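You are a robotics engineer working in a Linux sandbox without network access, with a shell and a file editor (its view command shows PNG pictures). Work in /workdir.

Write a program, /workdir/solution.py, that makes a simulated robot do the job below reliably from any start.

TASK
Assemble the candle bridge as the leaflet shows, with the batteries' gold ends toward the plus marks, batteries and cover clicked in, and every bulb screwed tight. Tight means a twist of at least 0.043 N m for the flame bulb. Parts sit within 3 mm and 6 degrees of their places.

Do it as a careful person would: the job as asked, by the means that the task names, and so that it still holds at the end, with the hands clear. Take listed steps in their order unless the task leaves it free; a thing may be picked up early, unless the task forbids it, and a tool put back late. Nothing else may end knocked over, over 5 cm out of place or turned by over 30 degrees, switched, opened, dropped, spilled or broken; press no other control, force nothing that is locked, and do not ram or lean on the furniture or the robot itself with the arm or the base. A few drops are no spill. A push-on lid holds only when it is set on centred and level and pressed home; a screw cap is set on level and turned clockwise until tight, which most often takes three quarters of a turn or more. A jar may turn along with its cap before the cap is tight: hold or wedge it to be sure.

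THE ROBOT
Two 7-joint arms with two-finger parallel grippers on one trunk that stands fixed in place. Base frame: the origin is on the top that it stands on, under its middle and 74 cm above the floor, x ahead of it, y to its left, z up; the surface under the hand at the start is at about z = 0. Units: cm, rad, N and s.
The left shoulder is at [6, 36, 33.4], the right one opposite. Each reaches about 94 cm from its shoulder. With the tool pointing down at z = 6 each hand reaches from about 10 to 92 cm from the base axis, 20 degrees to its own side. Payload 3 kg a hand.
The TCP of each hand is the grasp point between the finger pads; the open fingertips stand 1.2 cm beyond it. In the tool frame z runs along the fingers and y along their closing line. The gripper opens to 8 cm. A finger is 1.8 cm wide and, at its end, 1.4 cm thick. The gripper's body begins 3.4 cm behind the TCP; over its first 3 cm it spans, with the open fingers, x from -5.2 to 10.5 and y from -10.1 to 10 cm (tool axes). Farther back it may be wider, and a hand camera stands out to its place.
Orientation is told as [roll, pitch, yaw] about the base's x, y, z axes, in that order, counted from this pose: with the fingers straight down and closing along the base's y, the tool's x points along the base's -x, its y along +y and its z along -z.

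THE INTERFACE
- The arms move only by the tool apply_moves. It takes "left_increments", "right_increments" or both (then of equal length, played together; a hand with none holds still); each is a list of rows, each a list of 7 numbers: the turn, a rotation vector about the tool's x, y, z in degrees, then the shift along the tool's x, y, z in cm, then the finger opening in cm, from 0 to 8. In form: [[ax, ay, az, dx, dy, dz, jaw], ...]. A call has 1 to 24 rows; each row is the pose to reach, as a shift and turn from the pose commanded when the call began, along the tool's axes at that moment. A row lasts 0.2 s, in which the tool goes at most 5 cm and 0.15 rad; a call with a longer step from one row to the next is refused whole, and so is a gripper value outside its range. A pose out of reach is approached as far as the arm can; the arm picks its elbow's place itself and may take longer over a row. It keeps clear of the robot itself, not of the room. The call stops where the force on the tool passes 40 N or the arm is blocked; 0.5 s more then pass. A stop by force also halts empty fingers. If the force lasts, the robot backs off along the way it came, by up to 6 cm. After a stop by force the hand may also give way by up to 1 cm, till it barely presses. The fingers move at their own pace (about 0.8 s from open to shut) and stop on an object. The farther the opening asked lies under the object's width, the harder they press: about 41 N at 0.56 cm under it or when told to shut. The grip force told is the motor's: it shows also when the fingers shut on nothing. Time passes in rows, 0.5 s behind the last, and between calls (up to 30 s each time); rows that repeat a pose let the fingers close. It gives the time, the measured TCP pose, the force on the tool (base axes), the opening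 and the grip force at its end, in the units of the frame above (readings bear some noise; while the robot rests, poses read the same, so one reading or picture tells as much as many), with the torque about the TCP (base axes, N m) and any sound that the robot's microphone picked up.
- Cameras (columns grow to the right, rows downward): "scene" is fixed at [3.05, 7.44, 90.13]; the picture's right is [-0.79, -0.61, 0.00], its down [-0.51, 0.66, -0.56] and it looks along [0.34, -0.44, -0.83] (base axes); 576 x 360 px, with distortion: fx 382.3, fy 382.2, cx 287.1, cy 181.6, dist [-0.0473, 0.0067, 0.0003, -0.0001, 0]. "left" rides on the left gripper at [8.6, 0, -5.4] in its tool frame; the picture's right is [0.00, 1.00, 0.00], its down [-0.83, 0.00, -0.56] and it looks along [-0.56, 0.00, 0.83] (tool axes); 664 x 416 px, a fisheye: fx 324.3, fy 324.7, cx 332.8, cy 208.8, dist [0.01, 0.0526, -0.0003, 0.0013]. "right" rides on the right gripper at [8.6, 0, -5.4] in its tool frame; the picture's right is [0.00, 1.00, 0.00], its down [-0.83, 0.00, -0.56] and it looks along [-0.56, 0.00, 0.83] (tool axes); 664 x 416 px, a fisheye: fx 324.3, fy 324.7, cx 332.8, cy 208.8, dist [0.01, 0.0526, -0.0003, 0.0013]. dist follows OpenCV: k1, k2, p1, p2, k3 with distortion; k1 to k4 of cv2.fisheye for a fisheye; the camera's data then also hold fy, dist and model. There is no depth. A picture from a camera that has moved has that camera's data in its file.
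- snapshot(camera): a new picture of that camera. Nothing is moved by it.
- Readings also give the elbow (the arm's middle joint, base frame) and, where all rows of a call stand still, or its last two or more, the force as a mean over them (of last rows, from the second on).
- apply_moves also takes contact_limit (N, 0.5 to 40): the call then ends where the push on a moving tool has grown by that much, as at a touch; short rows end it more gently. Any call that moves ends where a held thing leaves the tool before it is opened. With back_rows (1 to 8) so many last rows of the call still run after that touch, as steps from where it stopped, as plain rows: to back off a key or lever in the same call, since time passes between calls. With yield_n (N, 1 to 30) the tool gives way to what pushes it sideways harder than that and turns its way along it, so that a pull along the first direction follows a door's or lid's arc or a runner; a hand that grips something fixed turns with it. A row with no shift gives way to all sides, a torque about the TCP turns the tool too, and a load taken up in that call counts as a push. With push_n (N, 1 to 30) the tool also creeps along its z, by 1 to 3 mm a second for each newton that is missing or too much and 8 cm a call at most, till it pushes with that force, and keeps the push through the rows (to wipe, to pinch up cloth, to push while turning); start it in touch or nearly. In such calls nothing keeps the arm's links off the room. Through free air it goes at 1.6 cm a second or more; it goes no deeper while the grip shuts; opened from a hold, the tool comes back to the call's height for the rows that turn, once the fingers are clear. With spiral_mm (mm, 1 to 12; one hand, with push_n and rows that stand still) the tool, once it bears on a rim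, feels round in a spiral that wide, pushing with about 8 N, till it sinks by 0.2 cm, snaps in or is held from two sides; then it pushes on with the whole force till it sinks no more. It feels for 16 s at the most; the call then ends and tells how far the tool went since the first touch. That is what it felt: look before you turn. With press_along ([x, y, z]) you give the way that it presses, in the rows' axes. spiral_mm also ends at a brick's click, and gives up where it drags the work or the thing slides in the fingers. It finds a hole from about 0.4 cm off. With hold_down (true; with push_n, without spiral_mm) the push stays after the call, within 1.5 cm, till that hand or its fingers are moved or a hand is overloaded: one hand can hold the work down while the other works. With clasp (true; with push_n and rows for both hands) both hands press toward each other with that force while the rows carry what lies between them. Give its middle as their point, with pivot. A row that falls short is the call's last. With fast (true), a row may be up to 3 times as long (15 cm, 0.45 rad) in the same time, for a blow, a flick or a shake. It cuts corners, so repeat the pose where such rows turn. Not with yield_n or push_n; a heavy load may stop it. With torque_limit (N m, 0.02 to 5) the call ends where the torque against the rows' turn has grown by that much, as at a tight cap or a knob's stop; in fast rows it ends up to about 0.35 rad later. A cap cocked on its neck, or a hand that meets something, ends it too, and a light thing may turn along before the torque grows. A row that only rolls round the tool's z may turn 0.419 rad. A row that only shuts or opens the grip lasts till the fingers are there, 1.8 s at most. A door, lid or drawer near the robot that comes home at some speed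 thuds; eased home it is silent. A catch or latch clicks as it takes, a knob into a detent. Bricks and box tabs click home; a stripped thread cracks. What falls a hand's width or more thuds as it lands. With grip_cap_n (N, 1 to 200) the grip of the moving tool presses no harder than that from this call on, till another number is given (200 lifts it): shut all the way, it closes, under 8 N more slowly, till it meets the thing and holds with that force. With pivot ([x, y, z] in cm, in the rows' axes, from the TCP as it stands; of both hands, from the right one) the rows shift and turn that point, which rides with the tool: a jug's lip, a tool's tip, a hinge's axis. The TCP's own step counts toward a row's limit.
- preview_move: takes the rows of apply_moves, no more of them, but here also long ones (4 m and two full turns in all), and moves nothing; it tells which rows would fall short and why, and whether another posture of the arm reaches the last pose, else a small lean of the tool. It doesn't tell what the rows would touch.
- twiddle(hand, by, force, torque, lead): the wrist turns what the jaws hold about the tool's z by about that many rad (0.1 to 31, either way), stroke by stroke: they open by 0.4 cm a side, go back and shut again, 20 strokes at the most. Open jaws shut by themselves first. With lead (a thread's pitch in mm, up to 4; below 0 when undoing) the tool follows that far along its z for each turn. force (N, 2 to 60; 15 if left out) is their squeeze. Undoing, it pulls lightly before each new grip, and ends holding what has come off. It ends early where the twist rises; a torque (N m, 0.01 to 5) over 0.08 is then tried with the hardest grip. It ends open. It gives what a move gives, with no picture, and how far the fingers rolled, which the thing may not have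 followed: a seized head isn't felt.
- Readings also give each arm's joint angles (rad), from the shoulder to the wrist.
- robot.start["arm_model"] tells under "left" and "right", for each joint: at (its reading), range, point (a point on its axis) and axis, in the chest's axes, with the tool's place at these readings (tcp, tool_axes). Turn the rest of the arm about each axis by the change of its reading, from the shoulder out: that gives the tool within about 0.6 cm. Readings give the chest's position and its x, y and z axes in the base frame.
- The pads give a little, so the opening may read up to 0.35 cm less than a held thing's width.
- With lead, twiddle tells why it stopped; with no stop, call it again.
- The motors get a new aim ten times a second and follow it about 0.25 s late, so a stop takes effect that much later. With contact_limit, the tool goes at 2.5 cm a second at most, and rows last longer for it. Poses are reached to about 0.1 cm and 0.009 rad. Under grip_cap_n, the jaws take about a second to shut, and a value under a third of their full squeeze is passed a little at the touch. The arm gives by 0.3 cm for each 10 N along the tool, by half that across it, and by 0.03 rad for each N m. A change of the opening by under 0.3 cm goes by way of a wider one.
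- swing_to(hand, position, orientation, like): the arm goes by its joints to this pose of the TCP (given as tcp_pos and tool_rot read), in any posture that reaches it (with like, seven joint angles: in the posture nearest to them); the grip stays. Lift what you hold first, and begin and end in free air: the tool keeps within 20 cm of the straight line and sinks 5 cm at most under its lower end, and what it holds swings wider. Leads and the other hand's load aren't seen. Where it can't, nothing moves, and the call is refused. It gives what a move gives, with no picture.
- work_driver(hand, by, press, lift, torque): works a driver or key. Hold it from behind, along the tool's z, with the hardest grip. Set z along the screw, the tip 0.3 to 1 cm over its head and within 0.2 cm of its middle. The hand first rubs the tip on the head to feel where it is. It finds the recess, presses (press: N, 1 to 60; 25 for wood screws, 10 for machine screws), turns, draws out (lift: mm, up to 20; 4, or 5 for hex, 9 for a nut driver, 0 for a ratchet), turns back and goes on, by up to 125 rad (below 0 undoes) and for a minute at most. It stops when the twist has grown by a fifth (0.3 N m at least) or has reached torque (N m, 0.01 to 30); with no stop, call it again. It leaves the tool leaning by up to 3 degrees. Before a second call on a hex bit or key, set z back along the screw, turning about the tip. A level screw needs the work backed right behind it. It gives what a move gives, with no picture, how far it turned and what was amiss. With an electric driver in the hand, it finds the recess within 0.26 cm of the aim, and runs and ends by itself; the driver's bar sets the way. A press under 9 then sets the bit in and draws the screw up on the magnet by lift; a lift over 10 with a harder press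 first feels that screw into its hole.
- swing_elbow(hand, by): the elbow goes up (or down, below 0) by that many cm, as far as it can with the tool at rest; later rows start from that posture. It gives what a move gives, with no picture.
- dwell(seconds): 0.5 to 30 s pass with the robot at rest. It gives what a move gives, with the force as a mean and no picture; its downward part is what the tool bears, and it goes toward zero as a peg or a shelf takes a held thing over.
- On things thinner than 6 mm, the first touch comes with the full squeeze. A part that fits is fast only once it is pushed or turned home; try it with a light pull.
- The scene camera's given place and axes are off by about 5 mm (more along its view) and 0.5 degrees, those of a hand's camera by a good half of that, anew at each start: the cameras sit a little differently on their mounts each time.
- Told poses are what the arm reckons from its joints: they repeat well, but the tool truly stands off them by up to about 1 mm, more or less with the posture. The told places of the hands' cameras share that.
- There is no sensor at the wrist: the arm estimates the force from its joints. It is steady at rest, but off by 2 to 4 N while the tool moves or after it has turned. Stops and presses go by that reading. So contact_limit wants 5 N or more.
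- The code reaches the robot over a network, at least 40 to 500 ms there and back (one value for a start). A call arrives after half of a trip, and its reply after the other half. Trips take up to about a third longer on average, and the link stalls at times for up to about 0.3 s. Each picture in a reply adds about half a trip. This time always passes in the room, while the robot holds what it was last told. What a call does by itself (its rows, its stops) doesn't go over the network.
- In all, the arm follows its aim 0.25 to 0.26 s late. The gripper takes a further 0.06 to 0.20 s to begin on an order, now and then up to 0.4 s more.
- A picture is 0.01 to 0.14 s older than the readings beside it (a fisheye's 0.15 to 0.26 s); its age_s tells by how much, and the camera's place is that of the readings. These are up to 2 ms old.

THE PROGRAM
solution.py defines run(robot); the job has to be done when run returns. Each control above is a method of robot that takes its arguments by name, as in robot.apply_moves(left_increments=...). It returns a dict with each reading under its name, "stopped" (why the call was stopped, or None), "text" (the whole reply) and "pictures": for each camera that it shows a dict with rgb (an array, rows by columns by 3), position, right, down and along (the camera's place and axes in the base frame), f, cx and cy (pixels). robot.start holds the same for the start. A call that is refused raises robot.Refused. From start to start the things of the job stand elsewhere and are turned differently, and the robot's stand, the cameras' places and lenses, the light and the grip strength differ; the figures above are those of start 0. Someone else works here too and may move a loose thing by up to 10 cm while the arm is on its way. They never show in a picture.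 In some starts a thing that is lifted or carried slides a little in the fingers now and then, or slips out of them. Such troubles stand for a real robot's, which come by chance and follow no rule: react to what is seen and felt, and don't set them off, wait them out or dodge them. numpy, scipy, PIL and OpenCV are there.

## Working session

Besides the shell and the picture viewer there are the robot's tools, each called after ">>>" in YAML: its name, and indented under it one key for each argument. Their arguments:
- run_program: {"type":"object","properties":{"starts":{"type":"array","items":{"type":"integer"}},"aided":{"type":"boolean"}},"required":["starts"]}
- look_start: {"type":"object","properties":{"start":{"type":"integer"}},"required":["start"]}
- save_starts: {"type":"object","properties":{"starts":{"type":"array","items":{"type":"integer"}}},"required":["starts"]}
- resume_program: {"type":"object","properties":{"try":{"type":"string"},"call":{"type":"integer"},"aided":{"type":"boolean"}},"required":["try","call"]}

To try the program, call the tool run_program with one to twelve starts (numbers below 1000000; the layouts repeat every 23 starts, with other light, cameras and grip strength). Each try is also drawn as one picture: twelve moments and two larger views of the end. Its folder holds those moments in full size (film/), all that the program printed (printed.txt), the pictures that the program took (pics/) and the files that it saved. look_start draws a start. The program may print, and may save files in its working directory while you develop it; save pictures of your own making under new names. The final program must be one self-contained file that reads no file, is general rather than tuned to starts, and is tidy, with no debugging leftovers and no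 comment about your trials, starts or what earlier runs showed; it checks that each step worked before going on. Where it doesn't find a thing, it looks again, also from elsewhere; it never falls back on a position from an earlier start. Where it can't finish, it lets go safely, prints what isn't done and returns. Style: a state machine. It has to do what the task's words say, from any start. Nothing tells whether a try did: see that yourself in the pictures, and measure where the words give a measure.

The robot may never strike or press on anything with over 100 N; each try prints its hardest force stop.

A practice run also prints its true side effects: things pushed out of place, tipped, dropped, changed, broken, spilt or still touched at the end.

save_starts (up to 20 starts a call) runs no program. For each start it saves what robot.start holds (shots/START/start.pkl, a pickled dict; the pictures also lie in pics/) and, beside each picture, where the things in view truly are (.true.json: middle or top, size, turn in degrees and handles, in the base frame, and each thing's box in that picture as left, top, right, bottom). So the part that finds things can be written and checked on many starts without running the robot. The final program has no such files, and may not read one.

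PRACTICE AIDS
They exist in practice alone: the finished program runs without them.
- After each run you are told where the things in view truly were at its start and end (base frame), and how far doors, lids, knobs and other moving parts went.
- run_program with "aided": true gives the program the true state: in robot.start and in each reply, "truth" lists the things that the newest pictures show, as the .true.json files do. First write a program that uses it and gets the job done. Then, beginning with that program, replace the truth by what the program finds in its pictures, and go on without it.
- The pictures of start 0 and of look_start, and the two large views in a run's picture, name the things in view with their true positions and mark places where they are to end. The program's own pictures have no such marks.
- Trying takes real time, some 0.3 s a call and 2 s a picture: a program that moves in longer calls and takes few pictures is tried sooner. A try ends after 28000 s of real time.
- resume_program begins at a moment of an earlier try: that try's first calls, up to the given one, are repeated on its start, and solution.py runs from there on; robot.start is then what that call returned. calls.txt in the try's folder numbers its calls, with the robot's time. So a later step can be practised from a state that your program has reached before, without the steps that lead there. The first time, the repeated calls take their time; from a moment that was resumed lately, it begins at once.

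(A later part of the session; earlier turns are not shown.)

View /tmp/m.png

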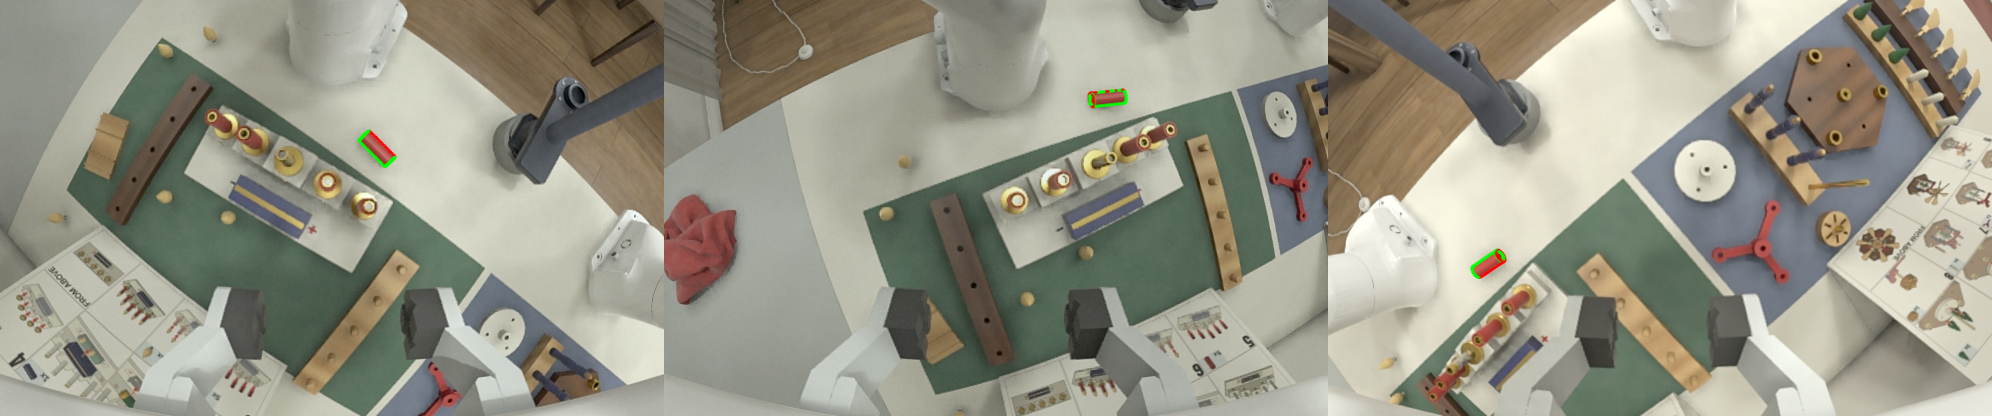

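```bash
cd /workdir && wc -l src/* && cat dev/t69.py && cat src/h_plan.py
```

```text
   135 src/a_head.py
   134 src/b_kin.py
    40 src/c2_hand.py
   143 src/c_shapes.py
   293 src/d_view.py
   164 src/e_find.py
    67 src/f_table.py
   135 src/g_scene.py
   440 src/h_plan.py
   113 src/i_hand.py
   450 src/j_job.py
  2114 total
exec(open('/workdir/dev/t22.py').read().split("if __name__")[0])
S,Pl=planner_from('032_start177'); print([(p.kind.name,p.pose.p.round(1),p.axis.round(2)) for p in S.loose])
L,view=looks('032_start177'); V=[view(i) for i in range(len(L)-8,len(L))]
c=vec(16.4,-19.8,1); vs=sorted(V,key=lambda v:norm(v.project(c)-(332,200)))[:3]
cv2.imwrite('/tmp/m.png',np.hstack([draw(v,[p for p in S.loose if p.kind is SLEEVE],1) for v in vs]))


# ---------------------------------------------------------------- grips

SLIGHT_LEANS = (0, 0.08, -0.08, 0.16, -0.16)
LEANS = np.radians([0, 15, -15, 30, -30, 45, -45, 60, -60, 75, -75, 90, -90])
YAWS = np.radians(np.arange(0, 360, 15))
GAP = 1.0      # by so much the fingers stand wider than a part that they come to
SLACK = 0.4    # and at least by so much when they leave it
STROKES = {1.2: 0, 0.6: 1.0}   # rad by which the wrist may turn a bulb at a time, and how little that is liked


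# The tool in the part's frame once it holds the part and as it comes to it, the width that the fingers close on,
# their opening before, and how little the grip is liked.
Grip = namedtuple("Grip", "pose entry width opening cost")


def grip_at(point, axes, on_pad, width, cost=0.0):
    """The grip that lays a point (x, z) of the pads on a point of the part."""
    pose = Pose(vec(*point) - axes @ vec(on_pad[0], 0, on_pad[1]), axes)
    return Grip(pose, pose, width, width + GAP, cost)


def side_grips(along, width, cost=0.0):
    """Grips across a round part: with the pads' middle, or with their end where the table is near."""
    return [*(grip_at((0, 0, along), tool_axes(0, lean), (0, 0.3), width, cost) for lean in LEANS[:9]),
            *(grip_at((0, 0, along), tool_axes(0, lean), (0.25 * np.sign(lean), 0.75), width, cost + 0.1) for lean in LEANS[5:])]


def end_grips(length):
    return [grip_at((0, 0, 0), turn(vec(1, 0, 0), side * np.pi / 2), (0, 0.85), length) for side in (1, -1)]


def offset_grips(grips):
    """Where room is short, the hand comes down a little aside, and the fingers draw the part over as they close."""
    return [grip._replace(entry=grip.pose.shifted(side * grip.pose.R[:, 1]), opening=grip.opening + 2, cost=grip.cost + 1.5)
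            for grip in grips if grip.width > 3 and grip.cost < 4 for side in (1, -1)]


def askew_grips(grips):
    """For more room still, the hand also tips aside; the cover then stays askew in the fingers."""
    def tipped(grip, side, shift):
        return grip.pose.times(Pose(vec(0, side * shift, 0), turn(vec(1, 0, 0), 0.3 * side)))

    return [Grip(tipped(grip, side, 0.3), tipped(grip, side, 1), 4.2, 7.0, 4.5) for grip in grips for side in (1, -1)]


def swivel_grips(width):
    """Grips from above on a round part that lies; the fingers come at an angle to it, and turn it as they close."""
    grips = [grip_at((0, 0, 0), tool_axes(0, lean), (0, 0.65), width, 5.0) for lean in LEANS[-2:]]
    return [grip._replace(entry=grip.pose.rolled(angle), opening=grip.opening + 3.2 * abs(angle))
            for grip in grips for angle in (0.4, -0.4, 0.8, -0.8)]


def turning_grips():
    """Grips that stand the cover on its end when it lies on its back or side, and lay it down from there."""
    slants = np.radians([135, -135])
    across = [grip_at((0, 0, -0.4), tool_axes(0, lean), (0, 0.3), 4.0, 1.0) for lean in slants]
    on_rim = [grip_at((0, 1.55 * side, 0), turn(vec(1, 0, 0), side * np.pi / 2) @ tool_axes(0, lean), (0, 0.3), 3.1, 1.0)
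              for side in (1, -1) for lean in slants]
    return across + on_rim


GRIPS = {
    BATTERY: [*end_grips(4.95), *side_grips(0, 2.5, 0.5), *side_grips(1.6, 2.5, 2.0)[3:], *side_grips(-1.6, 2.5, 2.0)[3:]],
    COVER: [*(grip_at((3.1, 0, 0.95), tool_axes(yaw), (0, 0.9), 4.0) for yaw in (0, np.pi)),
            *(grip_at((x, 0, 0.95), tool_axes(yaw, lean), (0, 0.9), 4.0, 4.0)
              for x in (2.3, 3.1, 3.9) for yaw in (0, np.pi) for lean in (0, 0.12, -0.12) if lean or x != 3.1),
            *(grip_at((x, 0, 0.4), tool_axes(0, lean), (0, 0.3), 4.0, 0.5 + 0.1 * abs(x))
              for x in (0, 4.5, -4.5) for lean in LEANS[[0, 3, 4, 5]])],
    RING: [grip_at((0, 0, 0.25 * abs(lean)), tool_axes(0, lean), (np.clip(-1.2 * lean, -0.55, 0.55), 0.85), 3.8, abs(lean))
           for lean in LEANS[:7]],
    SLEEVE: [*side_grips(1.9, 2.2), *side_grips(0.6, 2.2, 0.3), *end_grips(5.8)],
    BULB: [grip_at((0, 0, -0.1), TOOL_DOWN, (0, 0.3), 1.95), *side_grips(-0.1, 1.95, 1.5)[1:]],
}
for flat in (RING, BATTERY, COVER):
    GRIPS[flat] += offset_grips(GRIPS[flat])
GRIPS[COVER] += askew_grips(GRIPS[COVER][:2]) + turning_grips()
for lying, thickness in ((BATTERY, 2.5), (SLEEVE, 2.2), (BULB, 1.95)):
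    GRIPS[lying] += swivel_grips(thickness)


def alike(kind, pose, spins=24):
    """All the poses in which a part would lie as it does in this one."""
    if not kind.is_round:
        return [pose, pose.rolled(np.pi)]
    poses = []
    for z in (pose.R[:, 2], -pose.R[:, 2])[:1 + (kind in (RING, SLEEVE))]:
        y = unit(cross(z, UP if abs(z[2]) < 0.7 else vec(1, 0, 0)))
        poses += [Pose(pose.p, R) for R in np.column_stack([cross(y, z), y, z]) @ turn(UP, np.arange(spins) * 2 * np.pi / spins)]
    return poses


# ---------------------------------------------------------------- planning

class Trouble(Exception):
    """A step did not go as it should, or can't be done."""


# A hand's pose at its work, the pose from which it goes straight there, the one it goes on to, and a posture.
Stance = namedtuple("Stance", "cost hand pose before after q")
Transfer = namedtuple("Transfer", "cost part grip pick place goals seat", defaults=[None])


def tilt_cost(R):
    tilt = np.arccos(np.clip(-R[..., 2, 2], -1, 1))
    return np.where(tilt < 1.6, 1.5 * tilt ** 2, np.inf)


def crowding(clearance, wanted):
    cost = 2 * np.maximum(1 - clearance / wanted, 0) ** 2 + 6 * np.maximum(0.22 * wanted - clearance, 0) * (wanted > 1)
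    return np.where(clearance > 0.08, cost, np.inf)


def placed(points, p, R):
    """The points of a hand at each of its poses."""
    return points @ np.swapaxes(R, 1, 2) + p[:, None]


def pick_choices(part, grip, spins):
    tools = [pose.times(grip.entry) for pose in alike(part.kind, part.pose, spins)]
    swivels = grip.pose.gap(grip.entry)[1] > 0.1
    return [(np.inf if swivels and tool.R[2, 2] > -0.85 else 0, tool, tool.backed(4), tool.raised(2)) for tool in tools]


def along_bulb(kind, tool):
    """Whether a tool, given in the part's frame, holds a bulb so that the wrist can turn it in."""
    return kind is BULB and tool.R[2, 2] < -0.998 and norm(tool.local(np.zeros(3))[:2]) < 0.15


def stay(tool):
    return [(0, tool)]


def strokes(tool):
    """A hand that leans to get within its reach turns a bulb in short strokes only."""
    lean = norm(tool.R[:2, 2])
    return [(cost + 12 * lean, tool.rolled(stroke)) for stroke, cost in STROKES.items() if stroke * lean < 0.11]


def place_choices(kind, goals, grip):
    """`goals` lists (cost, pose of the part, height from which it comes down). The camera has to look down at the place."""
    onward = strokes if along_bulb(kind, grip.pose) else stay
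    return [(cost + extra if tool.R[2] @ CAMERA_LOOKS < -0.1 else np.inf, tool, tool.raised(height), after)
            for cost, goal, height in goals
            for tool in (pose.times(grip.pose) for pose in alike(kind, goal)) for extra, after in onward(tool)]


def overturned(part):
    return part.kind is COVER and part.axis[2] < 0.7


def spot_goals(part, spot):
    """The ways to lay a part down at a spot on the table. An overturned cover is righted by way of standing on its end."""
    kind, goals = part.kind, []
    ways = {BATTERY: [LYING], COVER: [np.eye(3)]}.get(kind, stances(kind))
    turning = overturned(part) and abs(part.pose.R[2, 0]) < 0.7
    for axes in [LYING] if turning else ways:
        place = spot + (0.05 - (kind.corners @ axes[2]).min()) * UP
        yaws = np.arange(8 if turning else 4) * np.pi / 4 if axes is LYING or kind is COVER else [0.0]
        goals += [(0.0, Pose(place, turn(UP, yaw) @ axes), 4.0) for yaw in yaws]
    return goals


class Planner:
    """Chooses grips, stances and routes that the arms reach and that keep clear of the scene."""

    def __init__(self, scene, arms):
        self.scene, self.arms = scene, arms
        for arm in arms.values():
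            arm.park_toward(scene.bridge.pose.p)
        self.shunned = []    # stances in which there was trouble
        self.caution = 0.0   # room that the arms keep besides, after such troubles

    def shun(self, stance):
        self.shunned.append(stance)
        self.caution += 0.2

    def forgive(self):
        self.shunned, self.caution = [], 0.0

    def is_shunned(self, stance):
        return any(stance.hand == other.hand and norm(stance.pose.p - other.pose.p) < 0.5
                   and np.trace(stance.pose.R.T @ other.pose.R) > 2.96 for other in self.shunned)

    def arm_room(self, hand, q):
        """The least room that the arm has in each posture: from the scene, and from where the robot keeps it clear of itself."""
        arm, other = self.arms[hand], self.arms[HANDS[hand == "left"]]
        middles, radii = arm.balls(q)
        column = arm.shoulder[2] / 2 * UP
        gaps = [self.scene.distance(middles, within=10), middles[..., 2], norm((middles - other.shoulder)[..., :2]) - 9,
                from_bar(middles, arm.shoulder - column, column) - 9]
        points = np.concatenate([middles, placed(PALM_POINTS[hand][:60], *arm.joints(q)[2:])], 1)
        bars = (from_bar(points, arm.shoulder, arm.shoulder_bar(q)[:, None]),
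                from_bar(points, other.shoulder, other.shoulder_bar(other.parked)))
        shoulders = np.min(bars, 0) - 8.5 - np.append(radii, np.full(60, -0.6))
        return np.minimum((np.min(gaps, 0) - radii).min(1), shoulders.min(1)) - self.caution

    def effort(self, hand, q):
        return self.arms[hand].strain(q) + crowding(self.arm_room(hand, q), 3.0)

    def postures(self, hand, p, R):
        """The posture of least effort for each pose, and that effort: the easiest one, unless that is cramped."""
        q, strain = self.arms[hand].choices(p, R)
        rows, efforts = np.arange(len(p)), np.full(strain.shape, np.inf)
        easiest = rows, strain.argmin(1)
        efforts[easiest] = strain[easiest] + crowding(self.arm_room(hand, q[easiest]), 3.0)
        rivals = (strain + 0.5 < efforts[easiest][:, None]) & (np.arange(strain.shape[1]) % 2 == 0)
        if rivals.any():
            efforts[rivals] = self.effort(hand, q[rivals])
        return q[rows, efforts.argmin(1)], efforts.min(1)

    def stances(self, choices, opening, but=None, hands=HANDS):
        """The workable ones among choices of (cost, pose, before, after), for any of the hands, the best first."""
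        p, R = stacked([choice[1] for choice in choices])

        def crowded(costs, points, wanted):
            left, extra = np.isfinite(costs), np.zeros(len(costs))
            extra[left] = crowding(self.scene.clearance(placed(points, p[left], R[left]), but), wanted)
            return costs + extra

        shared, found = crowded(tilt_cost(R) + [choice[0] for choice in choices], finger_points(opening), 0.8), []
        for hand in hands:
            rough = np.where(np.isfinite(crowded(shared, PALM_POINTS[hand][:60], 1.5)), shared, np.inf)
            costs = crowded(rough, PALM_POINTS[hand], 1.5)
            left = np.flatnonzero(np.isfinite(costs))
            if len(left):
                found += [Stance(costs[i] + effort, hand, *choices[i][1:], q)
                          for i, q, effort in zip(left, *self.postures(hand, p[left], R[left])) if effort < np.inf]
        return sorted(found, key=lambda stance: stance.cost)

    def along(self, hand, q, *poses):
        """The posture in which the arm ends if it goes straight through the poses from q; None if it can't."""
        steps = line(poses)
        track, through = self.arms[hand].follow(q, steps)
        palms = placed(PALM_POINTS[hand], *stacked(steps))
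        if through and min(self.scene.clearance(palms).min(), self.arm_room(hand, track).min()) > 0:
            return track[-1]

    def best(self, stances):
        """The best of the stances from which the arm gets on to its poses before and after, in some posture;
        it is better still if it gets on farther straight."""
        chosen, least = None, np.inf
        for stance in itertools.filterfalse(self.is_shunned, stances):
            arm, way_in = self.arms[stance.hand], unit(stance.before.p - stance.pose.p)
            if stance.cost > least:
                break
            postures = np.array([stance.q, *arm.others(stance.pose)])
            efforts = self.effort(stance.hand, postures)
            for q, cost in zip(postures, stance.cost + efforts - efforts[0]):
                if cost < least and all(self.reaches(stance, q, end) for end in (stance.before, stance.after)):
                    cost += 1.0 * (not self.reaches(stance, q, stance.before.shifted(5 * way_in)))
                    if cost < least:
                        chosen, least = stance._replace(q=q, cost=cost), cost - 0.2
        return chosen

    def reaches(self, stance, q, pose):
        return self.along(stance.hand, q, stance.pose, pose) is not None

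    def transfer(self, parts, goals, hands=HANDS, spins=24):
        """The best way for one hand to take one of the parts to one of the goals, or None."""
        kind = parts[0].kind
        grips = GRIPS[kind]

        def least_tilt(poses):
            axes = np.array([pose.R for one in poses for pose in alike(kind, one)])
            return np.array([tilt_cost(axes @ grip.pose.R).min() for grip in grips])

        @functools.cache
        def options(number, part):
            grip = grips[number]
            if part:
                return self.stances(pick_choices(part, grip, spins), grip.opening, part, hands)
            return self.stances(place_choices(kind, goals, grip), grip.width + SLACK, None, hands)

        @functools.cache
        def best(number, part, hand):
            return self.best(stance for stance in options(number, part) if stance.hand == hand)

        placing = least_tilt([goal for _, goal, _ in goals]) + [grip.cost for grip in grips]
        bounds = [(bound, number, part) for part in parts for number, bound in enumerate(placing + least_tilt([part.pose]))]
        chosen, least = None, np.inf
        for (bound, number, part), hand in itertools.product(sorted(bounds, key=lambda entry: entry[0]), hands):
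            if bound < least and options(number, None):
                costs = [min((s.cost for s in options(number, at) if s.hand == hand), default=np.inf) for at in (part, None)]
                if grips[number].cost + sum(costs) < least and best(number, part, hand) and best(number, None, hand):
                    pick, place = best(number, part, hand), best(number, None, hand)
                    wrist_flip = 2 * max(abs(pick.q[4] - place.q[4]) - 1, 0)
                    cost = grips[number].cost + pick.cost + place.cost + wrist_flip
                    if cost < least:
                        chosen, least = Transfer(cost, part, grips[number], pick, place, goals), cost - 0.2
        return chosen

    def seat_goals(self, seat):
        pose = self.scene.part_at(seat).pose
        return [(cost, pose.raised(drop), max(seat.entry - drop, 0) + 1) for drop, cost in seat.drops.items()]

    def set_aside(self, part, onward):
        """A transfer of the part to a free spot, from which it can go on to the goals `onward`, if there are any."""
        if not any(self.best(self.stances(pick_choices(part, grip, 72), grip.opening, part)) for grip in GRIPS[part.kind]):
            return None
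        for spot in self.scene.free_spots(part):
            goals = spot_goals(part, spot)
            transfer = self.transfer([part], goals) or self.transfer([part], goals, spins=72)
            if transfer:
                before, part.pose = part.pose, transfer.place.pose.times(transfer.grip.pose.inverse())
                goes_on = self.set_aside(part, onward) if overturned(part) else not onward or self.transfer([part], onward)
                part.pose = before
                if goes_on:
                    return transfer

    def next_transfer(self, seat):
        """The transfer that fills the seat, else one that prepares that, else None."""
        parts = [part for part in self.scene.loose if part.kind is seat.kind]
        free = [part for part in parts if not self.scene.lying_on(part)]
        goals = self.seat_goals(seat)
        direct, awkward = free and self.transfer(free, goals), None
        if not (direct and (direct.cost < 7 or direct.part.set_aside)):
            near = {other: None for part in parts for other in self.scene.in_the_way(part) if not direct}
            hiding = [other for other in self.scene.loose if other.foot > 0.6 and not parts]
            for part in (*free, *near, *hiding):
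                transfer = part.set_aside < 2 and self.set_aside(part, part in free and goals)
                if transfer and transfer.cost < 9:
                    return transfer
                awkward = awkward or transfer
        return awkward or direct and direct._replace(seat=seat)

    def placing(self, transfer, held):
        """The stance in which a held part is let go as planned, else at a free spot or where it was; what it is laid on;
        and its pose there. The hand makes up for a slight swing of the part in the fingers only where it has room."""
        grips = [transfer.grip._replace(pose=held.pose.inverse(), cost=0)]
        if transfer.grip.pose.gap(grips[0].pose)[1] < 0.1:
            grips.append(transfer.grip._replace(pose=Pose(held.pose.p, transfer.grip.pose.R.T).inverse(), cost=1))
        planned = self.seat_goals(transfer.seat) if transfer.seat else transfer.goals
        spots = [spot_goals(transfer.part, spot) for spot in self.scene.free_spots(transfer.part)]
        for goals in filter(None, (planned, *spots, [(0, transfer.part.pose, 4.0)])):
            support = self.scene.bridge if transfer.seat and goals is planned else self.scene.mat
            if support is self.scene.mat:
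                goals = [(cost + 4 * drop, goal.raised(drop), height) for cost, goal, height in goals for drop in (0, 0.3)]
            choices = [(cost + grip.cost, *poses) for grip in grips for cost, *poses in place_choices(held.kind, goals, grip)]
            stance = self.best(self.stances(choices, transfer.grip.width + SLACK, None, [transfer.pick.hand]))
            if stance:
                return stance, support, support.pose.inverse().times(stance.pose.times(held.pose))
        raise Trouble(f"no place for the {held.kind.name}")

    def has_room(self, hand, tool, opening, but=None):
        return bool(self.stances([(0, tool, tool, tool)], opening, but, [hand]))

    def over(self, seat, hand, height, leans, opening, lead_in, onward=stay):
        """The best stance, by choice of the given hand, with the lowest edge of the fingertips so high over the
        middle of a seated part. `onward` tells the poses that the tool may go on to, with their costs."""
        point = self.scene.part_at(seat).pose.raised(height).p
        yaws = heading(self.scene.bridge.pose.R[:, 0]) + YAWS
        tools = [grip_at(point, tool_axes(yaw, lean), (-0.9 * np.sign(lean), 1.2), 0).pose for yaw in yaws for lean in leans]
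        choices = [(cost, tool, tool.raised(lead_in), after) for tool in tools for cost, after in onward(tool)]
        stances = self.stances(choices, opening, seat)
        stance = self.best(sorted((s._replace(cost=s.cost + 0.7 * (s.hand != hand)) for s in stances), key=lambda s: s.cost))
        if not stance:
            self.forgive()
            raise Trouble(f"no hand gets to the {seat.name}")
        return stance


class Route:
    """Finds postures through which an arm swings from one posture to another, with some points of its hand clear."""

    def __init__(self, planner, hand, start, goal, points):
        self.planner, self.hand, self.arm, self.points = planner, hand, planner.arms[hand], points
        self.ends = np.array([start, goal])
        self.random = np.random.default_rng(len(planner.shunned))

    def rooms(self, q):
        """The room of the hand, of the arm, and over parts that may have come to stand anywhere."""
        points = placed(self.points, *self.arm.joints(q)[2:])
        arm = self.planner.arm_room(self.hand, q)
        return np.stack([self.planner.scene.clearance(points), arm, points[..., 2].min(1) - 6], 1)

    def no_tighter(self, postures, q):
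        """Which of the postures leave as much room as q does, or enough."""
        rooms = self.rooms(np.vstack([q, postures]))
        return (rooms[1:] > np.minimum(rooms[0], 1.2) - 0.1).all(1) & np.isfinite(self.arm.strain(postures, 0.02)), rooms[1:]

    def passable(self, a, b, gain):
        """A swing may be tight only near ends that are; it has to gain so much room for each cm away from them."""
        count = max(norm(self.arm.pose(a).p - self.arm.pose(b).p) / 1.5, np.abs(a - b).max() / 0.1) + 3
        for way in (np.linspace(a, b, int(count / 4) + 3), np.linspace(a, b, int(count))):
            places, rooms = self.arm.joints(way)[2], self.rooms(way)
            eased = rooms[[0, -1]] - 0.15 + gain * norm(places[:, None] - places[[0, -1]])[..., None]
            if (rooms < np.minimum(1.8, eased.min(1))).any():
                return False
        return True

    def rise(self, q):
        """Steps straight up."""
        pose = self.arm.pose(q)
        track = self.arm.follow(q, line([pose, pose.at_height(max(30, pose.p[2]))], 4.0))[0]
        return track[self.no_tighter(track, q)[0]]

    def climb(self, q):
        """Short steps by the joints toward the open space ahead of the shoulder."""
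        chain = [q]
        for _ in range(18):
            here = chain[-1]
            tries = here + self.random.normal(size=(200, 7)) * self.random.uniform(0.02, 0.2, (200, 1))
            places = self.arm.joints(tries)[2]
            offsets = places - self.arm.shoulder
            cost = (np.abs(offsets[:, 2]) + 0.4 * np.abs(norm(offsets[:, :2]) - 42) + 0.1 * np.abs(offsets[:, 1])
                    + 3 * self.arm.strain(tries) + 2 * norm(tries - self.ends.mean(0))
                    + 3 * np.maximum(norm(places - self.arm.pose(here).p) - 4, 0))
            best = cost.argsort()[:50:2]
            free, rooms = self.no_tighter(tries[best], q)
            ranked = tries[best[free][np.argsort(cost[best[free]] - 2 * rooms[free, 0])]]
            chain += itertools.islice((there for there in ranked if self.passable(here, there, 0)), 1)
        return chain[1:]

    def crossing(self, a, b):
        """The postures, if any, by way of which the arm gets from a to b; None if there are none."""
        if self.passable(a, b, 0.15):
            return []
        tries = (a + b) / 2 + self.random.normal(size=(100, 7)) * np.linspace(0.05, 0.7, 100)[:, None]
        roomy = tries[(self.rooms(tries) > 1.8).all(1) & np.isfinite(self.arm.strain(tries))]
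        return next(([q] for q in roomy if self.passable(a, q, 0.15) and self.passable(q, b, 0.15)), None)

    def cut_short(self, q, chain):
        """The chain of postures after q without those that can be left out; None if it is barred."""
        for number in reversed(range(len(chain))):
            if self.passable(q, chain[number], 0.15 if number else 0):
                rest = self.cut_short(chain[number], chain[number + 1:]) if number + 1 < len(chain) else []
                return None if rest is None else [chain[number], *rest]

    def find(self):
        start, goal = self.ends
        if self.passable(start, goal, 0.15):
            return [goal]
        for ascent in (self.rise, self.climb, self.climb, self.climb):
            up, down = [start, *ascent(start)], [goal, *ascent(goal)]
            crossing = self.crossing(up[-1], down[-1])
            route = crossing is not None and self.cut_short(start, [*up[1:], *crossing, *down[::-1]])
            if route:
                return route
```

```bash
cd /workdir && cat src/j_job.py
```

```text
# ---------------------------------------------------------------- the job

SEEN = 0.2
# Where else to try a part that sits up on the rim of its seat: along the camera's view and across it.
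SECOND_TRIES = [(0, 0), (0, 0), (0.2, 0), (-0.2, 0), (0, 0.2), (0, -0.2)]
MOST_SURVEYS, MOST_TROUBLES = 5, 30   # surveys for one seat, troubles in all

State = enum.Enum("State", "SURVEY CHOOSE SHIFT LOOK PICK CARRY ALIGN INSERT RELEASE CHECK PRESS SCREW RECOVER FINISH END")


def survey_poses(middle, number):
    """Hands and poses from which the cameras see the workplace; they differ from one survey to the next."""
    shift = vec(np.sin(2.4 * number), np.cos(2.4 * number)) * (3, 7) * (number > 0)
    for x, z, pitch, offsets in ((55, 40, 0.3, (40, 14, -14, -40)), (33, 42, 0.58, (-38, -13, 13, 38))):
        for offset in offsets:
            place = vec(x, middle + offset) + shift
            name = "left" if place[1] > (-12 if offset == max(offsets) else 0) else "right"
            yield name, Pose(vec(*place, z), tool_axes(np.clip(heading(place - BASES[name]), -0.7, 0.7), pitch))


def unseen_table(middle):
    """What the arms keep clear of before the first survey: a table whose wall stands just beyond that survey's poses."""
    mat = Thing(MAT, level_pose(31, middle, 0, 0))
    return Scene(Thing(BRIDGE, mat.pose), mat, leaflet_at(mat, 0))


def near(place, radius):
    return lambda places: norm((places - place)[..., :2]) < radius


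class Job:
    """The state machine: each state is a method that does one step and names the next state."""

    def __init__(self, robot):
        self.link = Link(robot)
        self.hands = {name: Hand(self.link, name) for name in HANDS}
        self.hand = self.hands["left"]
        self.middle = np.mean([hand.pose.p[1] for hand in self.hands.values()])
        self.scene = None
        self.planner = Planner(unseen_table(self.middle), {name: hand.arm for name, hand in self.hands.items()})
        self.seat = self.transfer = self.stance = None
        self.support = self.goal = None   # what the held part is to be laid on, and its pose in that thing's frame
        self.grasp = None                 # the held part's pose in the tool's frame, as gripped or after a slide
        self.height = None                # of the part over its seat, as last seen
        self.shifts_left = 3              # tries at dragging the bridge
        self.surveys = self.idle_surveys = self.troubles = self.carries = self.misses = 0

    def run(self):
        state = State.SURVEY
        while state is not State.END:
            try:
                state = self.step(state)
            except Trouble as trouble:
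                print(f"{state.name.lower()}: {trouble}")
                self.troubles += 1
                state = State.CHOOSE if state is State.RECOVER and self.scene else State.RECOVER
            if self.troubles >= MOST_TROUBLES and state is not State.END:
                state = State.FINISH

    @property
    def held(self):
        return self.transfer and self.hands[self.transfer.pick.hand].held

    def step(self, state):
        return getattr(self, state.name.lower())()

    # ------------------------------------------------------------ moving

    def use(self, name):
        """Takes a hand into work, with the other one out of its way."""
        for other in HANDS:
            if other != name:
                self.park(other)
        self.hand = self.hands[name]

    def park(self, name):
        self.hand = self.hands[name]
        arm = self.hand.arm
        if np.abs(self.hand.q - arm.parked).max() > 0.25:
            self.travel(arm.pose(arm.parked), arm.parked)

    def travel(self, pose, q=None):
        hand = self.hand
        if q is None:
            (q,), (strain,) = hand.arm.easiest(*stacked([pose]))
            if strain == np.inf:
                raise Trouble("no posture reaches that pose")
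        points = [PALM_POINTS[hand.name], finger_points(hand.opening)]
        if hand.held:
            points.append(hand.held.pose.apply(hand.held.kind.hull))
        route = Route(self.planner, hand.name, hand.q, q, np.vstack(points)).find()
        if not route:
            raise Trouble("no clear route")
        for posture in route[:-1]:
            hand.swing(posture)
        hand.swing(q, pose)

    def farthest(self, q, start, ends):
        """The first of the ends that the arm reaches straight from the start, and its posture there."""
        for end in ends:
            posture = self.planner.along(self.hand.name, q, start, end)
            if posture is not None:
                return end, posture
        return ends[-1], None

    def approach(self, stance, outposts):
        """Travels to the first of the outposts from which the hand can go straight on to the stance."""
        self.use(stance.hand)
        self.stance = stance
        self.travel(*self.farthest(stance.q, stance.pose, [*outposts, stance.before]))

    def withdraw(self, height):
        """Rises by that much, or as far as there is room."""
        pose = self.hand.pose
        ends = [pose.raised(share * height) for share in (1, 0.8, 0.6, 0.4)]
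        self.hand.play(line([pose, self.farthest(self.hand.q, pose, [*ends, pose.raised(2)])[0]], 2.0))

    # ------------------------------------------------------------ seeing

    def shows(self, views, thing, *but):
        """Faint colours will do where the edges are right."""
        others = self.scene.things(thing, *but)
        return (evidence(thing, views, others) or 0) > (0.04 if agreement(thing, views, others) > 0.6 else SEEN)

    def locate_bridge(self, views):
        """Fits the bridge anew; if it isn't about where it was, it is looked for round about."""
        bridge = self.scene.bridge
        for attempt in range(4):
            if attempt == 1:
                found = candidates(BRIDGE, views, [self.scene.leaflet], near(bridge.pose.p, 16), 3)
            if attempt and not found:
                break
            guess = found.pop(0) if attempt else Thing(BRIDGE, bridge.pose)
            before, bridge.pose = bridge.pose, guess.pose
            fit(bridge, views, (0.3, 0.3, 0.08, 0, 0, 0.015), self.scene.things(bridge), span=10)
            if agreement(bridge, views, self.scene.things(bridge)) > 0.48:
                return
            bridge.pose = before
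        self.scene.stale = True
        raise Trouble("the bridge is not to be seen at its place")

    def locate(self, part, views):
        """Fits a loose part anew; if it isn't about where it was, it is looked for round about."""
        others, place = self.scene.things(part), part.pose.p
        if refine(part, views, others) and self.shows(views[-1:], part):
            return True
        for found in find(part.kind, 1, views[-1:], others, near(place, 14), SEEN):
            part.pose = found.pose
            return True
        self.scene.loose.remove(part)
        self.scene.stale = True
        return False

    def locate_held(self, view):
        """Fits the part in the fingers, where it may have slid down or swung a little."""
        held = self.held
        if abs(self.hand.opening - self.transfer.grip.width) > 0.5:
            raise Trouble(f"the {held.kind.name} has left the fingers")
        part = Thing(held.kind, view.tool.times(self.grasp))
        fit(part, [View(view.rgb, view.camera, view.tool, view.opening)], (0.04, 0.04, 0.3, 0.02, 0.02, 0), span=10)
        held.pose = view.tool.inverse().times(part.pose)
        if held.pose.gap(self.grasp)[0] > 0.2:
            self.grasp = held.pose

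    def height_on_seat(self, part, views):
        """How high the views show the part over its seat; None unless it is squarely there."""
        seated = part.pose = self.scene.part_at(self.seat).pose
        fit(part, views, (0.1, 0.1, 0.4, 0.03, 0.03, 0.03), self.scene.things(self.seat), span=16)
        offset, askew = part.pose.p - seated.p, norm(to_rotvec(motion(part.kind, seated, part.pose).R))
        if self.shows(views, part, self.seat) and norm(offset[:2]) < 0.4 and askew < (0.1 if self.seat.fast else 0.2):
            return offset[2]

    # ------------------------------------------------------------ the states

    def survey(self):
        """Looks over the whole workplace and takes stock."""
        if self.idle_surveys == MOST_SURVEYS:
            return State.FINISH
        views, working = [], self.hand
        for name, pose in sorted(survey_poses(self.middle, self.surveys), key=lambda entry: entry[0] != working.name):
            with contextlib.suppress(Trouble):
                self.use(name)
                self.travel(pose)
                views.append(self.hand.look())
                self.hand.camera.tints.append(table_tint(views[-1].rgb))
        self.surveys += 1
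        self.idle_surveys += 1
        if self.scene:
            self.locate_bridge(views)
            self.seat.filled = self.seat.filled or self.shows(views, self.scene.part_at(self.seat))
        else:
            bridges = candidates(BRIDGE, views, [], lambda places: np.abs(places[:, 0] - 32) < 40) if views else []
            if not bridges:
                return State.SURVEY
            calibrate(views, bridges[0])
            mat = find_mat(views)
            self.scene = Scene(bridges[0], mat, find_leaflet(views, mat))
            self.planner = Planner(self.scene, self.planner.arms)
        self.scene.take_stock(views, self.held)
        return State.CHOOSE

    def choose(self):
        """Takes up the leaflet's next step, and plans how a part gets there."""
        self.stance = None
        self.seat = next((seat for seat in self.scene.seats if not seat.done), None)
        if not self.seat:
            return State.FINISH
        if self.scene.stale:
            return State.SURVEY
        if self.held:
            return State.CARRY
        if self.seat.filled:
            return State.CHECK
        if self.shifts_left and self.scene.way_out() is not None:
            return State.SHIFT
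        self.shifts_left = 0
        self.transfer = self.planner.next_transfer(self.seat)
        if not self.transfer:
            print(f"no way to the {self.seat.name} yet")
            self.planner.forgive()
            return State.SURVEY
        return State.LOOK

    def shift(self):
        """Drags the bridge by its middle post a little away from a base that leaves the hands too little room."""
        self.shifts_left -= 1
        bridge, by = self.scene.bridge, self.scene.way_out()
        stance = self.planner.over(self.scene.seats[-1], self.hand.name, -3.5, LEANS[:5], 3, 3, lambda tool: [(0, tool.shifted(by))])
        self.approach(stance, [stance.before.raised(3)])
        hand, planned = self.hand, bridge.pose
        hand.set_jaw(3)
        self.locate_bridge([hand.look()])
        start = bridge.pose.times(planned.inverse()).times(stance.pose)
        hand.move(start.raised(3))
        hand.move(start)
        hand.set_jaw(0, grip_cap_n=40)
        if abs(hand.opening - 2 * POST_RADIUS) > 0.4:
            raise Trouble("the fingers did not close on the post")
        self.shifts_left = 0
        hand.feel(start.shifted(by), 18)
        bridge.pose = bridge.pose.shifted((hand.pose.p - start.p) * (1, 1, 0))
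        hand.set_jaw(3)
        self.withdraw(7)
        self.locate_bridge([hand.look()])
        return State.CHOOSE

    def look(self):
        """Comes up to the part and measures it from close by."""
        part, grip, pick = self.transfer.part, self.transfer.grip, self.transfer.pick
        self.approach(pick, [pick.pose.backed(by) for by in (13, 10, 7)])
        self.hand.jaw, planned, views = grip.opening, part.pose, []
        for by in (7, 4):
            views.append(self.hand.look())
            if not self.locate(part, views):
                self.planner.shun(pick)
                return State.CHOOSE
            tool = motion(part.kind, planned, part.pose).times(pick.pose)
            distance, angle = pick.pose.gap(tool)
            if distance > 1.5 or angle > 0.3 or not self.planner.has_room(pick.hand, tool, grip.opening, part):
                return State.CHOOSE
            self.stance = pick._replace(pose=tool)
            self.hand.move(tool.backed(by))
        return State.PICK

    def pick(self):
        """Closes the fingers on the part and lifts it."""
        hand, part, grip = self.hand, self.transfer.part, self.transfer.grip
        if hand.feel(self.stance.pose, 10) > 0.3:
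            raise Trouble(f"the hand met something on its way to the {part.kind.name}")
        hand.set_jaw(0, grip_cap_n=SQUEEZE[part.kind])
        if abs(hand.opening - grip.width) > 0.4:
            raise Trouble(f"the fingers closed to {hand.opening:.1f} cm at the {part.kind.name}")
        self.scene.loose.remove(part)
        error = hand.pose.inverse().times(self.stance.pose)
        self.grasp = grip.pose.inverse().nudged(np.hstack([error.p, to_rotvec(error.R)]) * (1, 0, 1, 0, 1, 0))
        hand.held, self.carries = Thing(part.kind, self.grasp), 0
        self.withdraw(6)
        self.locate_held(hand.look())
        return State.CARRY

    def carry(self):
        """Brings the part over its place, in a stance that suits how it lies in the fingers.
        If that has come to nothing twice, the part is set aside, to be gripped anew."""
        self.use(self.transfer.pick.hand)
        self.stance = None
        self.carries += 1
        if self.carries > 2:
            self.transfer = self.transfer._replace(seat=None, goals=[])
        stance, self.support, self.goal = self.planner.placing(self.transfer, self.held)
        self.approach(stance, [stance.before.raised(by) for by in (5, 3)])
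        self.misses = 0
        return State.ALIGN

    def aim(self):
        """The tool's pose at which the part is to be let go."""
        return self.support.pose.times(self.goal).times(self.held.pose.inverse())

    def align(self):
        """Measures the part in the fingers and the bridge, from higher up and from just over the place."""
        views, hover = [], norm(self.stance.before.p - self.stance.pose.p)
        for _ in range(2):
            views.append(self.hand.look())
            self.locate_held(views[-1])
            if self.support is self.scene.bridge:
                self.locate_bridge(views)
            distance, angle = self.aim().gap(self.stance.pose)
            if distance > 1.0 or angle > 0.12 or not self.planner.has_room(self.hand.name, self.aim(), self.hand.opening):
                self.troubles += 1
                return State.CARRY
            aside = self.aim().R[:, 1]
            along, across = SECOND_TRIES[self.misses]
            self.hand.move(self.aim().raised(hover).shifted(along * cross(aside, UP) + across * aside))
        return State.INSERT

    def insert(self):
        """Lowers the part by feel; if it sits up on a rim, it is tried again a little aside."""
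        hand, start = self.hand, self.hand.pose
        end = start.at_height(self.aim().p[2])
        depth = start.p[2] - end.p[2]
        gentle = start.raised(-min(depth, 1.6))
        if hand.feel(gentle, 6, 0.2) < 0.15 and depth > 1.6:
            hand.feel(end, 8)
        if hand.pose.p[2] - end.p[2] < max(0.5 * (depth - 1), 0.3):
            turning = self.support is self.scene.bridge and along_bulb(self.held.kind, self.held.pose.inverse())
            return State.SCREW if turning and self.free_stroke() else State.RELEASE
        hand.move(start)
        self.misses += 1
        if self.misses == len(SECOND_TRIES):
            raise Trouble(f"the {self.held.kind.name} does not go onto its place")
        return State.ALIGN

    def free_stroke(self):
        """The longest stroke that the hand has room for where it stands, or 0."""
        hand = self.hand
        ends = [end for _, end in strokes(hand.pose) if self.planner.along(hand.name, hand.q, hand.pose, end) is not None]
        return max((hand.pose.gap(end)[1] for end in ends), default=0)

    def release(self):
        """Lets go and rises; a part that was only set aside is measured where it lies."""
        part, self.hand.held = Thing(self.held.kind, self.hand.pose.times(self.held.pose)), None
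        self.hand.set_jaw(self.hand.opening + 1.5 * SLACK)
        if self.support is self.scene.bridge:
            self.seat.filled = True
            self.withdraw(max(7, self.seat.entry + 1))
            return State.CHECK
        part.set_aside = self.transfer.part.set_aside + (not overturned(self.transfer.part))
        self.scene.loose.append(part)
        self.withdraw(8)
        self.locate(part, [self.hand.look()])
        return State.CHOOSE

    def check(self):
        """Looks whether the part sits on its seat, if need be from two places, and what is left to do to it."""
        seat, part, views = self.seat, self.scene.part_at(self.seat), []
        for lift in (2, 7):
            if views or norm(self.hand.pose.p - part.pose.p) > 16:
                self.approach(self.planner.over(seat, self.hand.name, max(seat.entry, 6) + lift, LEANS[:7], 6, 0), [])
            views.append(self.hand.look())
            self.locate_bridge(views)
            self.height = self.height_on_seat(part, views)
            if self.height is not None and self.height < (0.45 if seat.fast else 1.2):
                if not seat.fast:
                    return State.SCREW if seat.kind is BULB else State.PRESS
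                seat.done, self.idle_surveys, self.planner.caution = True, 0, 0.0
                print(f"done: {seat.name}")
                return State.CHOOSE
        print(f"the {seat.name} is not on its seat")
        seat.empty()
        self.scene.loose.append(part)
        self.locate(part, views)
        return State.CHOOSE

    def press(self):
        """Presses a battery or the cover home with shut fingers."""
        top = (self.seat.kind.corners @ self.seat.pose.R[2]).max()
        stance = self.planner.over(self.seat, self.hand.name, top, LEANS[:5], 0, 2.5)
        self.approach(stance, [stance.before.raised(3)])
        hand = self.hand
        hand.set_jaw(0)
        self.link.heard = ""
        hand.move(stance.before)
        hand.feel(stance.pose.raised(-0.4), 16, 0.2)
        self.seat.fast = "snap" in self.link.heard or hand.pose.p[2] - stance.pose.p[2] < 0.2
        self.withdraw(2.5)
        hand.jaw = 6.0
        self.withdraw(5)
        if not self.seat.fast:
            raise Trouble(f"the {self.seat.name} did not click in")
        return State.CHECK

    def screw(self):
        """Turns the bulb in, stroke by stroke, till two strokes in a row meet the twist of a tight one."""
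        if not self.held:
            stance = self.planner.over(self.seat, self.hand.name, self.height - 1.0, SLIGHT_LEANS, 3.2, 3.4, strokes)
            self.approach(stance, [stance.before.raised(3)])
            self.hand.set_jaw(3.2)
            self.hand.move(stance.before)
            self.hand.feel(stance.pose, 8)
        hand, pose, stroke, tight_strokes = self.hand, self.hand.pose, self.free_stroke() or min(STROKES), 0
        hand.held, self.seat.filled = None, True
        for _ in range(int(29 / stroke)):
            rolled, tight = hand.twist(stroke)
            tight_strokes = tight_strokes + 1 if tight else 0
            if tight_strokes == 2:
                self.seat.fast = True
                break
            pose = pose.raised(-0.1 * PITCH * rolled / (2 * np.pi))
            hand.move(pose)
        self.withdraw(7)
        if not self.seat.fast:
            raise Trouble(f"the {self.seat.name} does not get tight")
        return State.CHECK

    def recover(self):
        """Gets the hand clear after a trouble, and keeps from the stance in which it came."""
        hand, stance, self.stance = self.hand, self.stance, None
        if not self.scene:
            return State.SURVEY
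        if stance:
            self.planner.shun(stance)
        self.link.call("dwell", seconds=0.5)
        if hand.held and abs(hand.opening - self.transfer.grip.width) > 0.5:
            hand.held, self.scene.stale = None, True
        if not hand.held:
            hand.set_jaw(max(hand.opening + GAP, 3))
        if hand.pose.p[2] < 24:
            self.withdraw(8)
        return State.CHOOSE

    def finish(self):
        """Lets go of what is held, takes the hands away and tells what is not done."""
        if self.held:
            with contextlib.suppress(Trouble):
                self.approach(self.transfer.pick, [])
                self.hand.feel(self.transfer.pick.pose, 6)
                self.hand.held = None
                self.hand.set_jaw(self.transfer.grip.opening)
                self.withdraw(8)
        for name in HANDS:
            with contextlib.suppress(Trouble):
                self.park(name)
        left = [seat.name for seat in (self.scene.seats if self.scene else leaflet_steps()) if not seat.done]
        print("not done: " + ", ".join(left) if left else "the candle bridge is assembled")
        return State.END


def run(robot):
    Job(robot).run()
```

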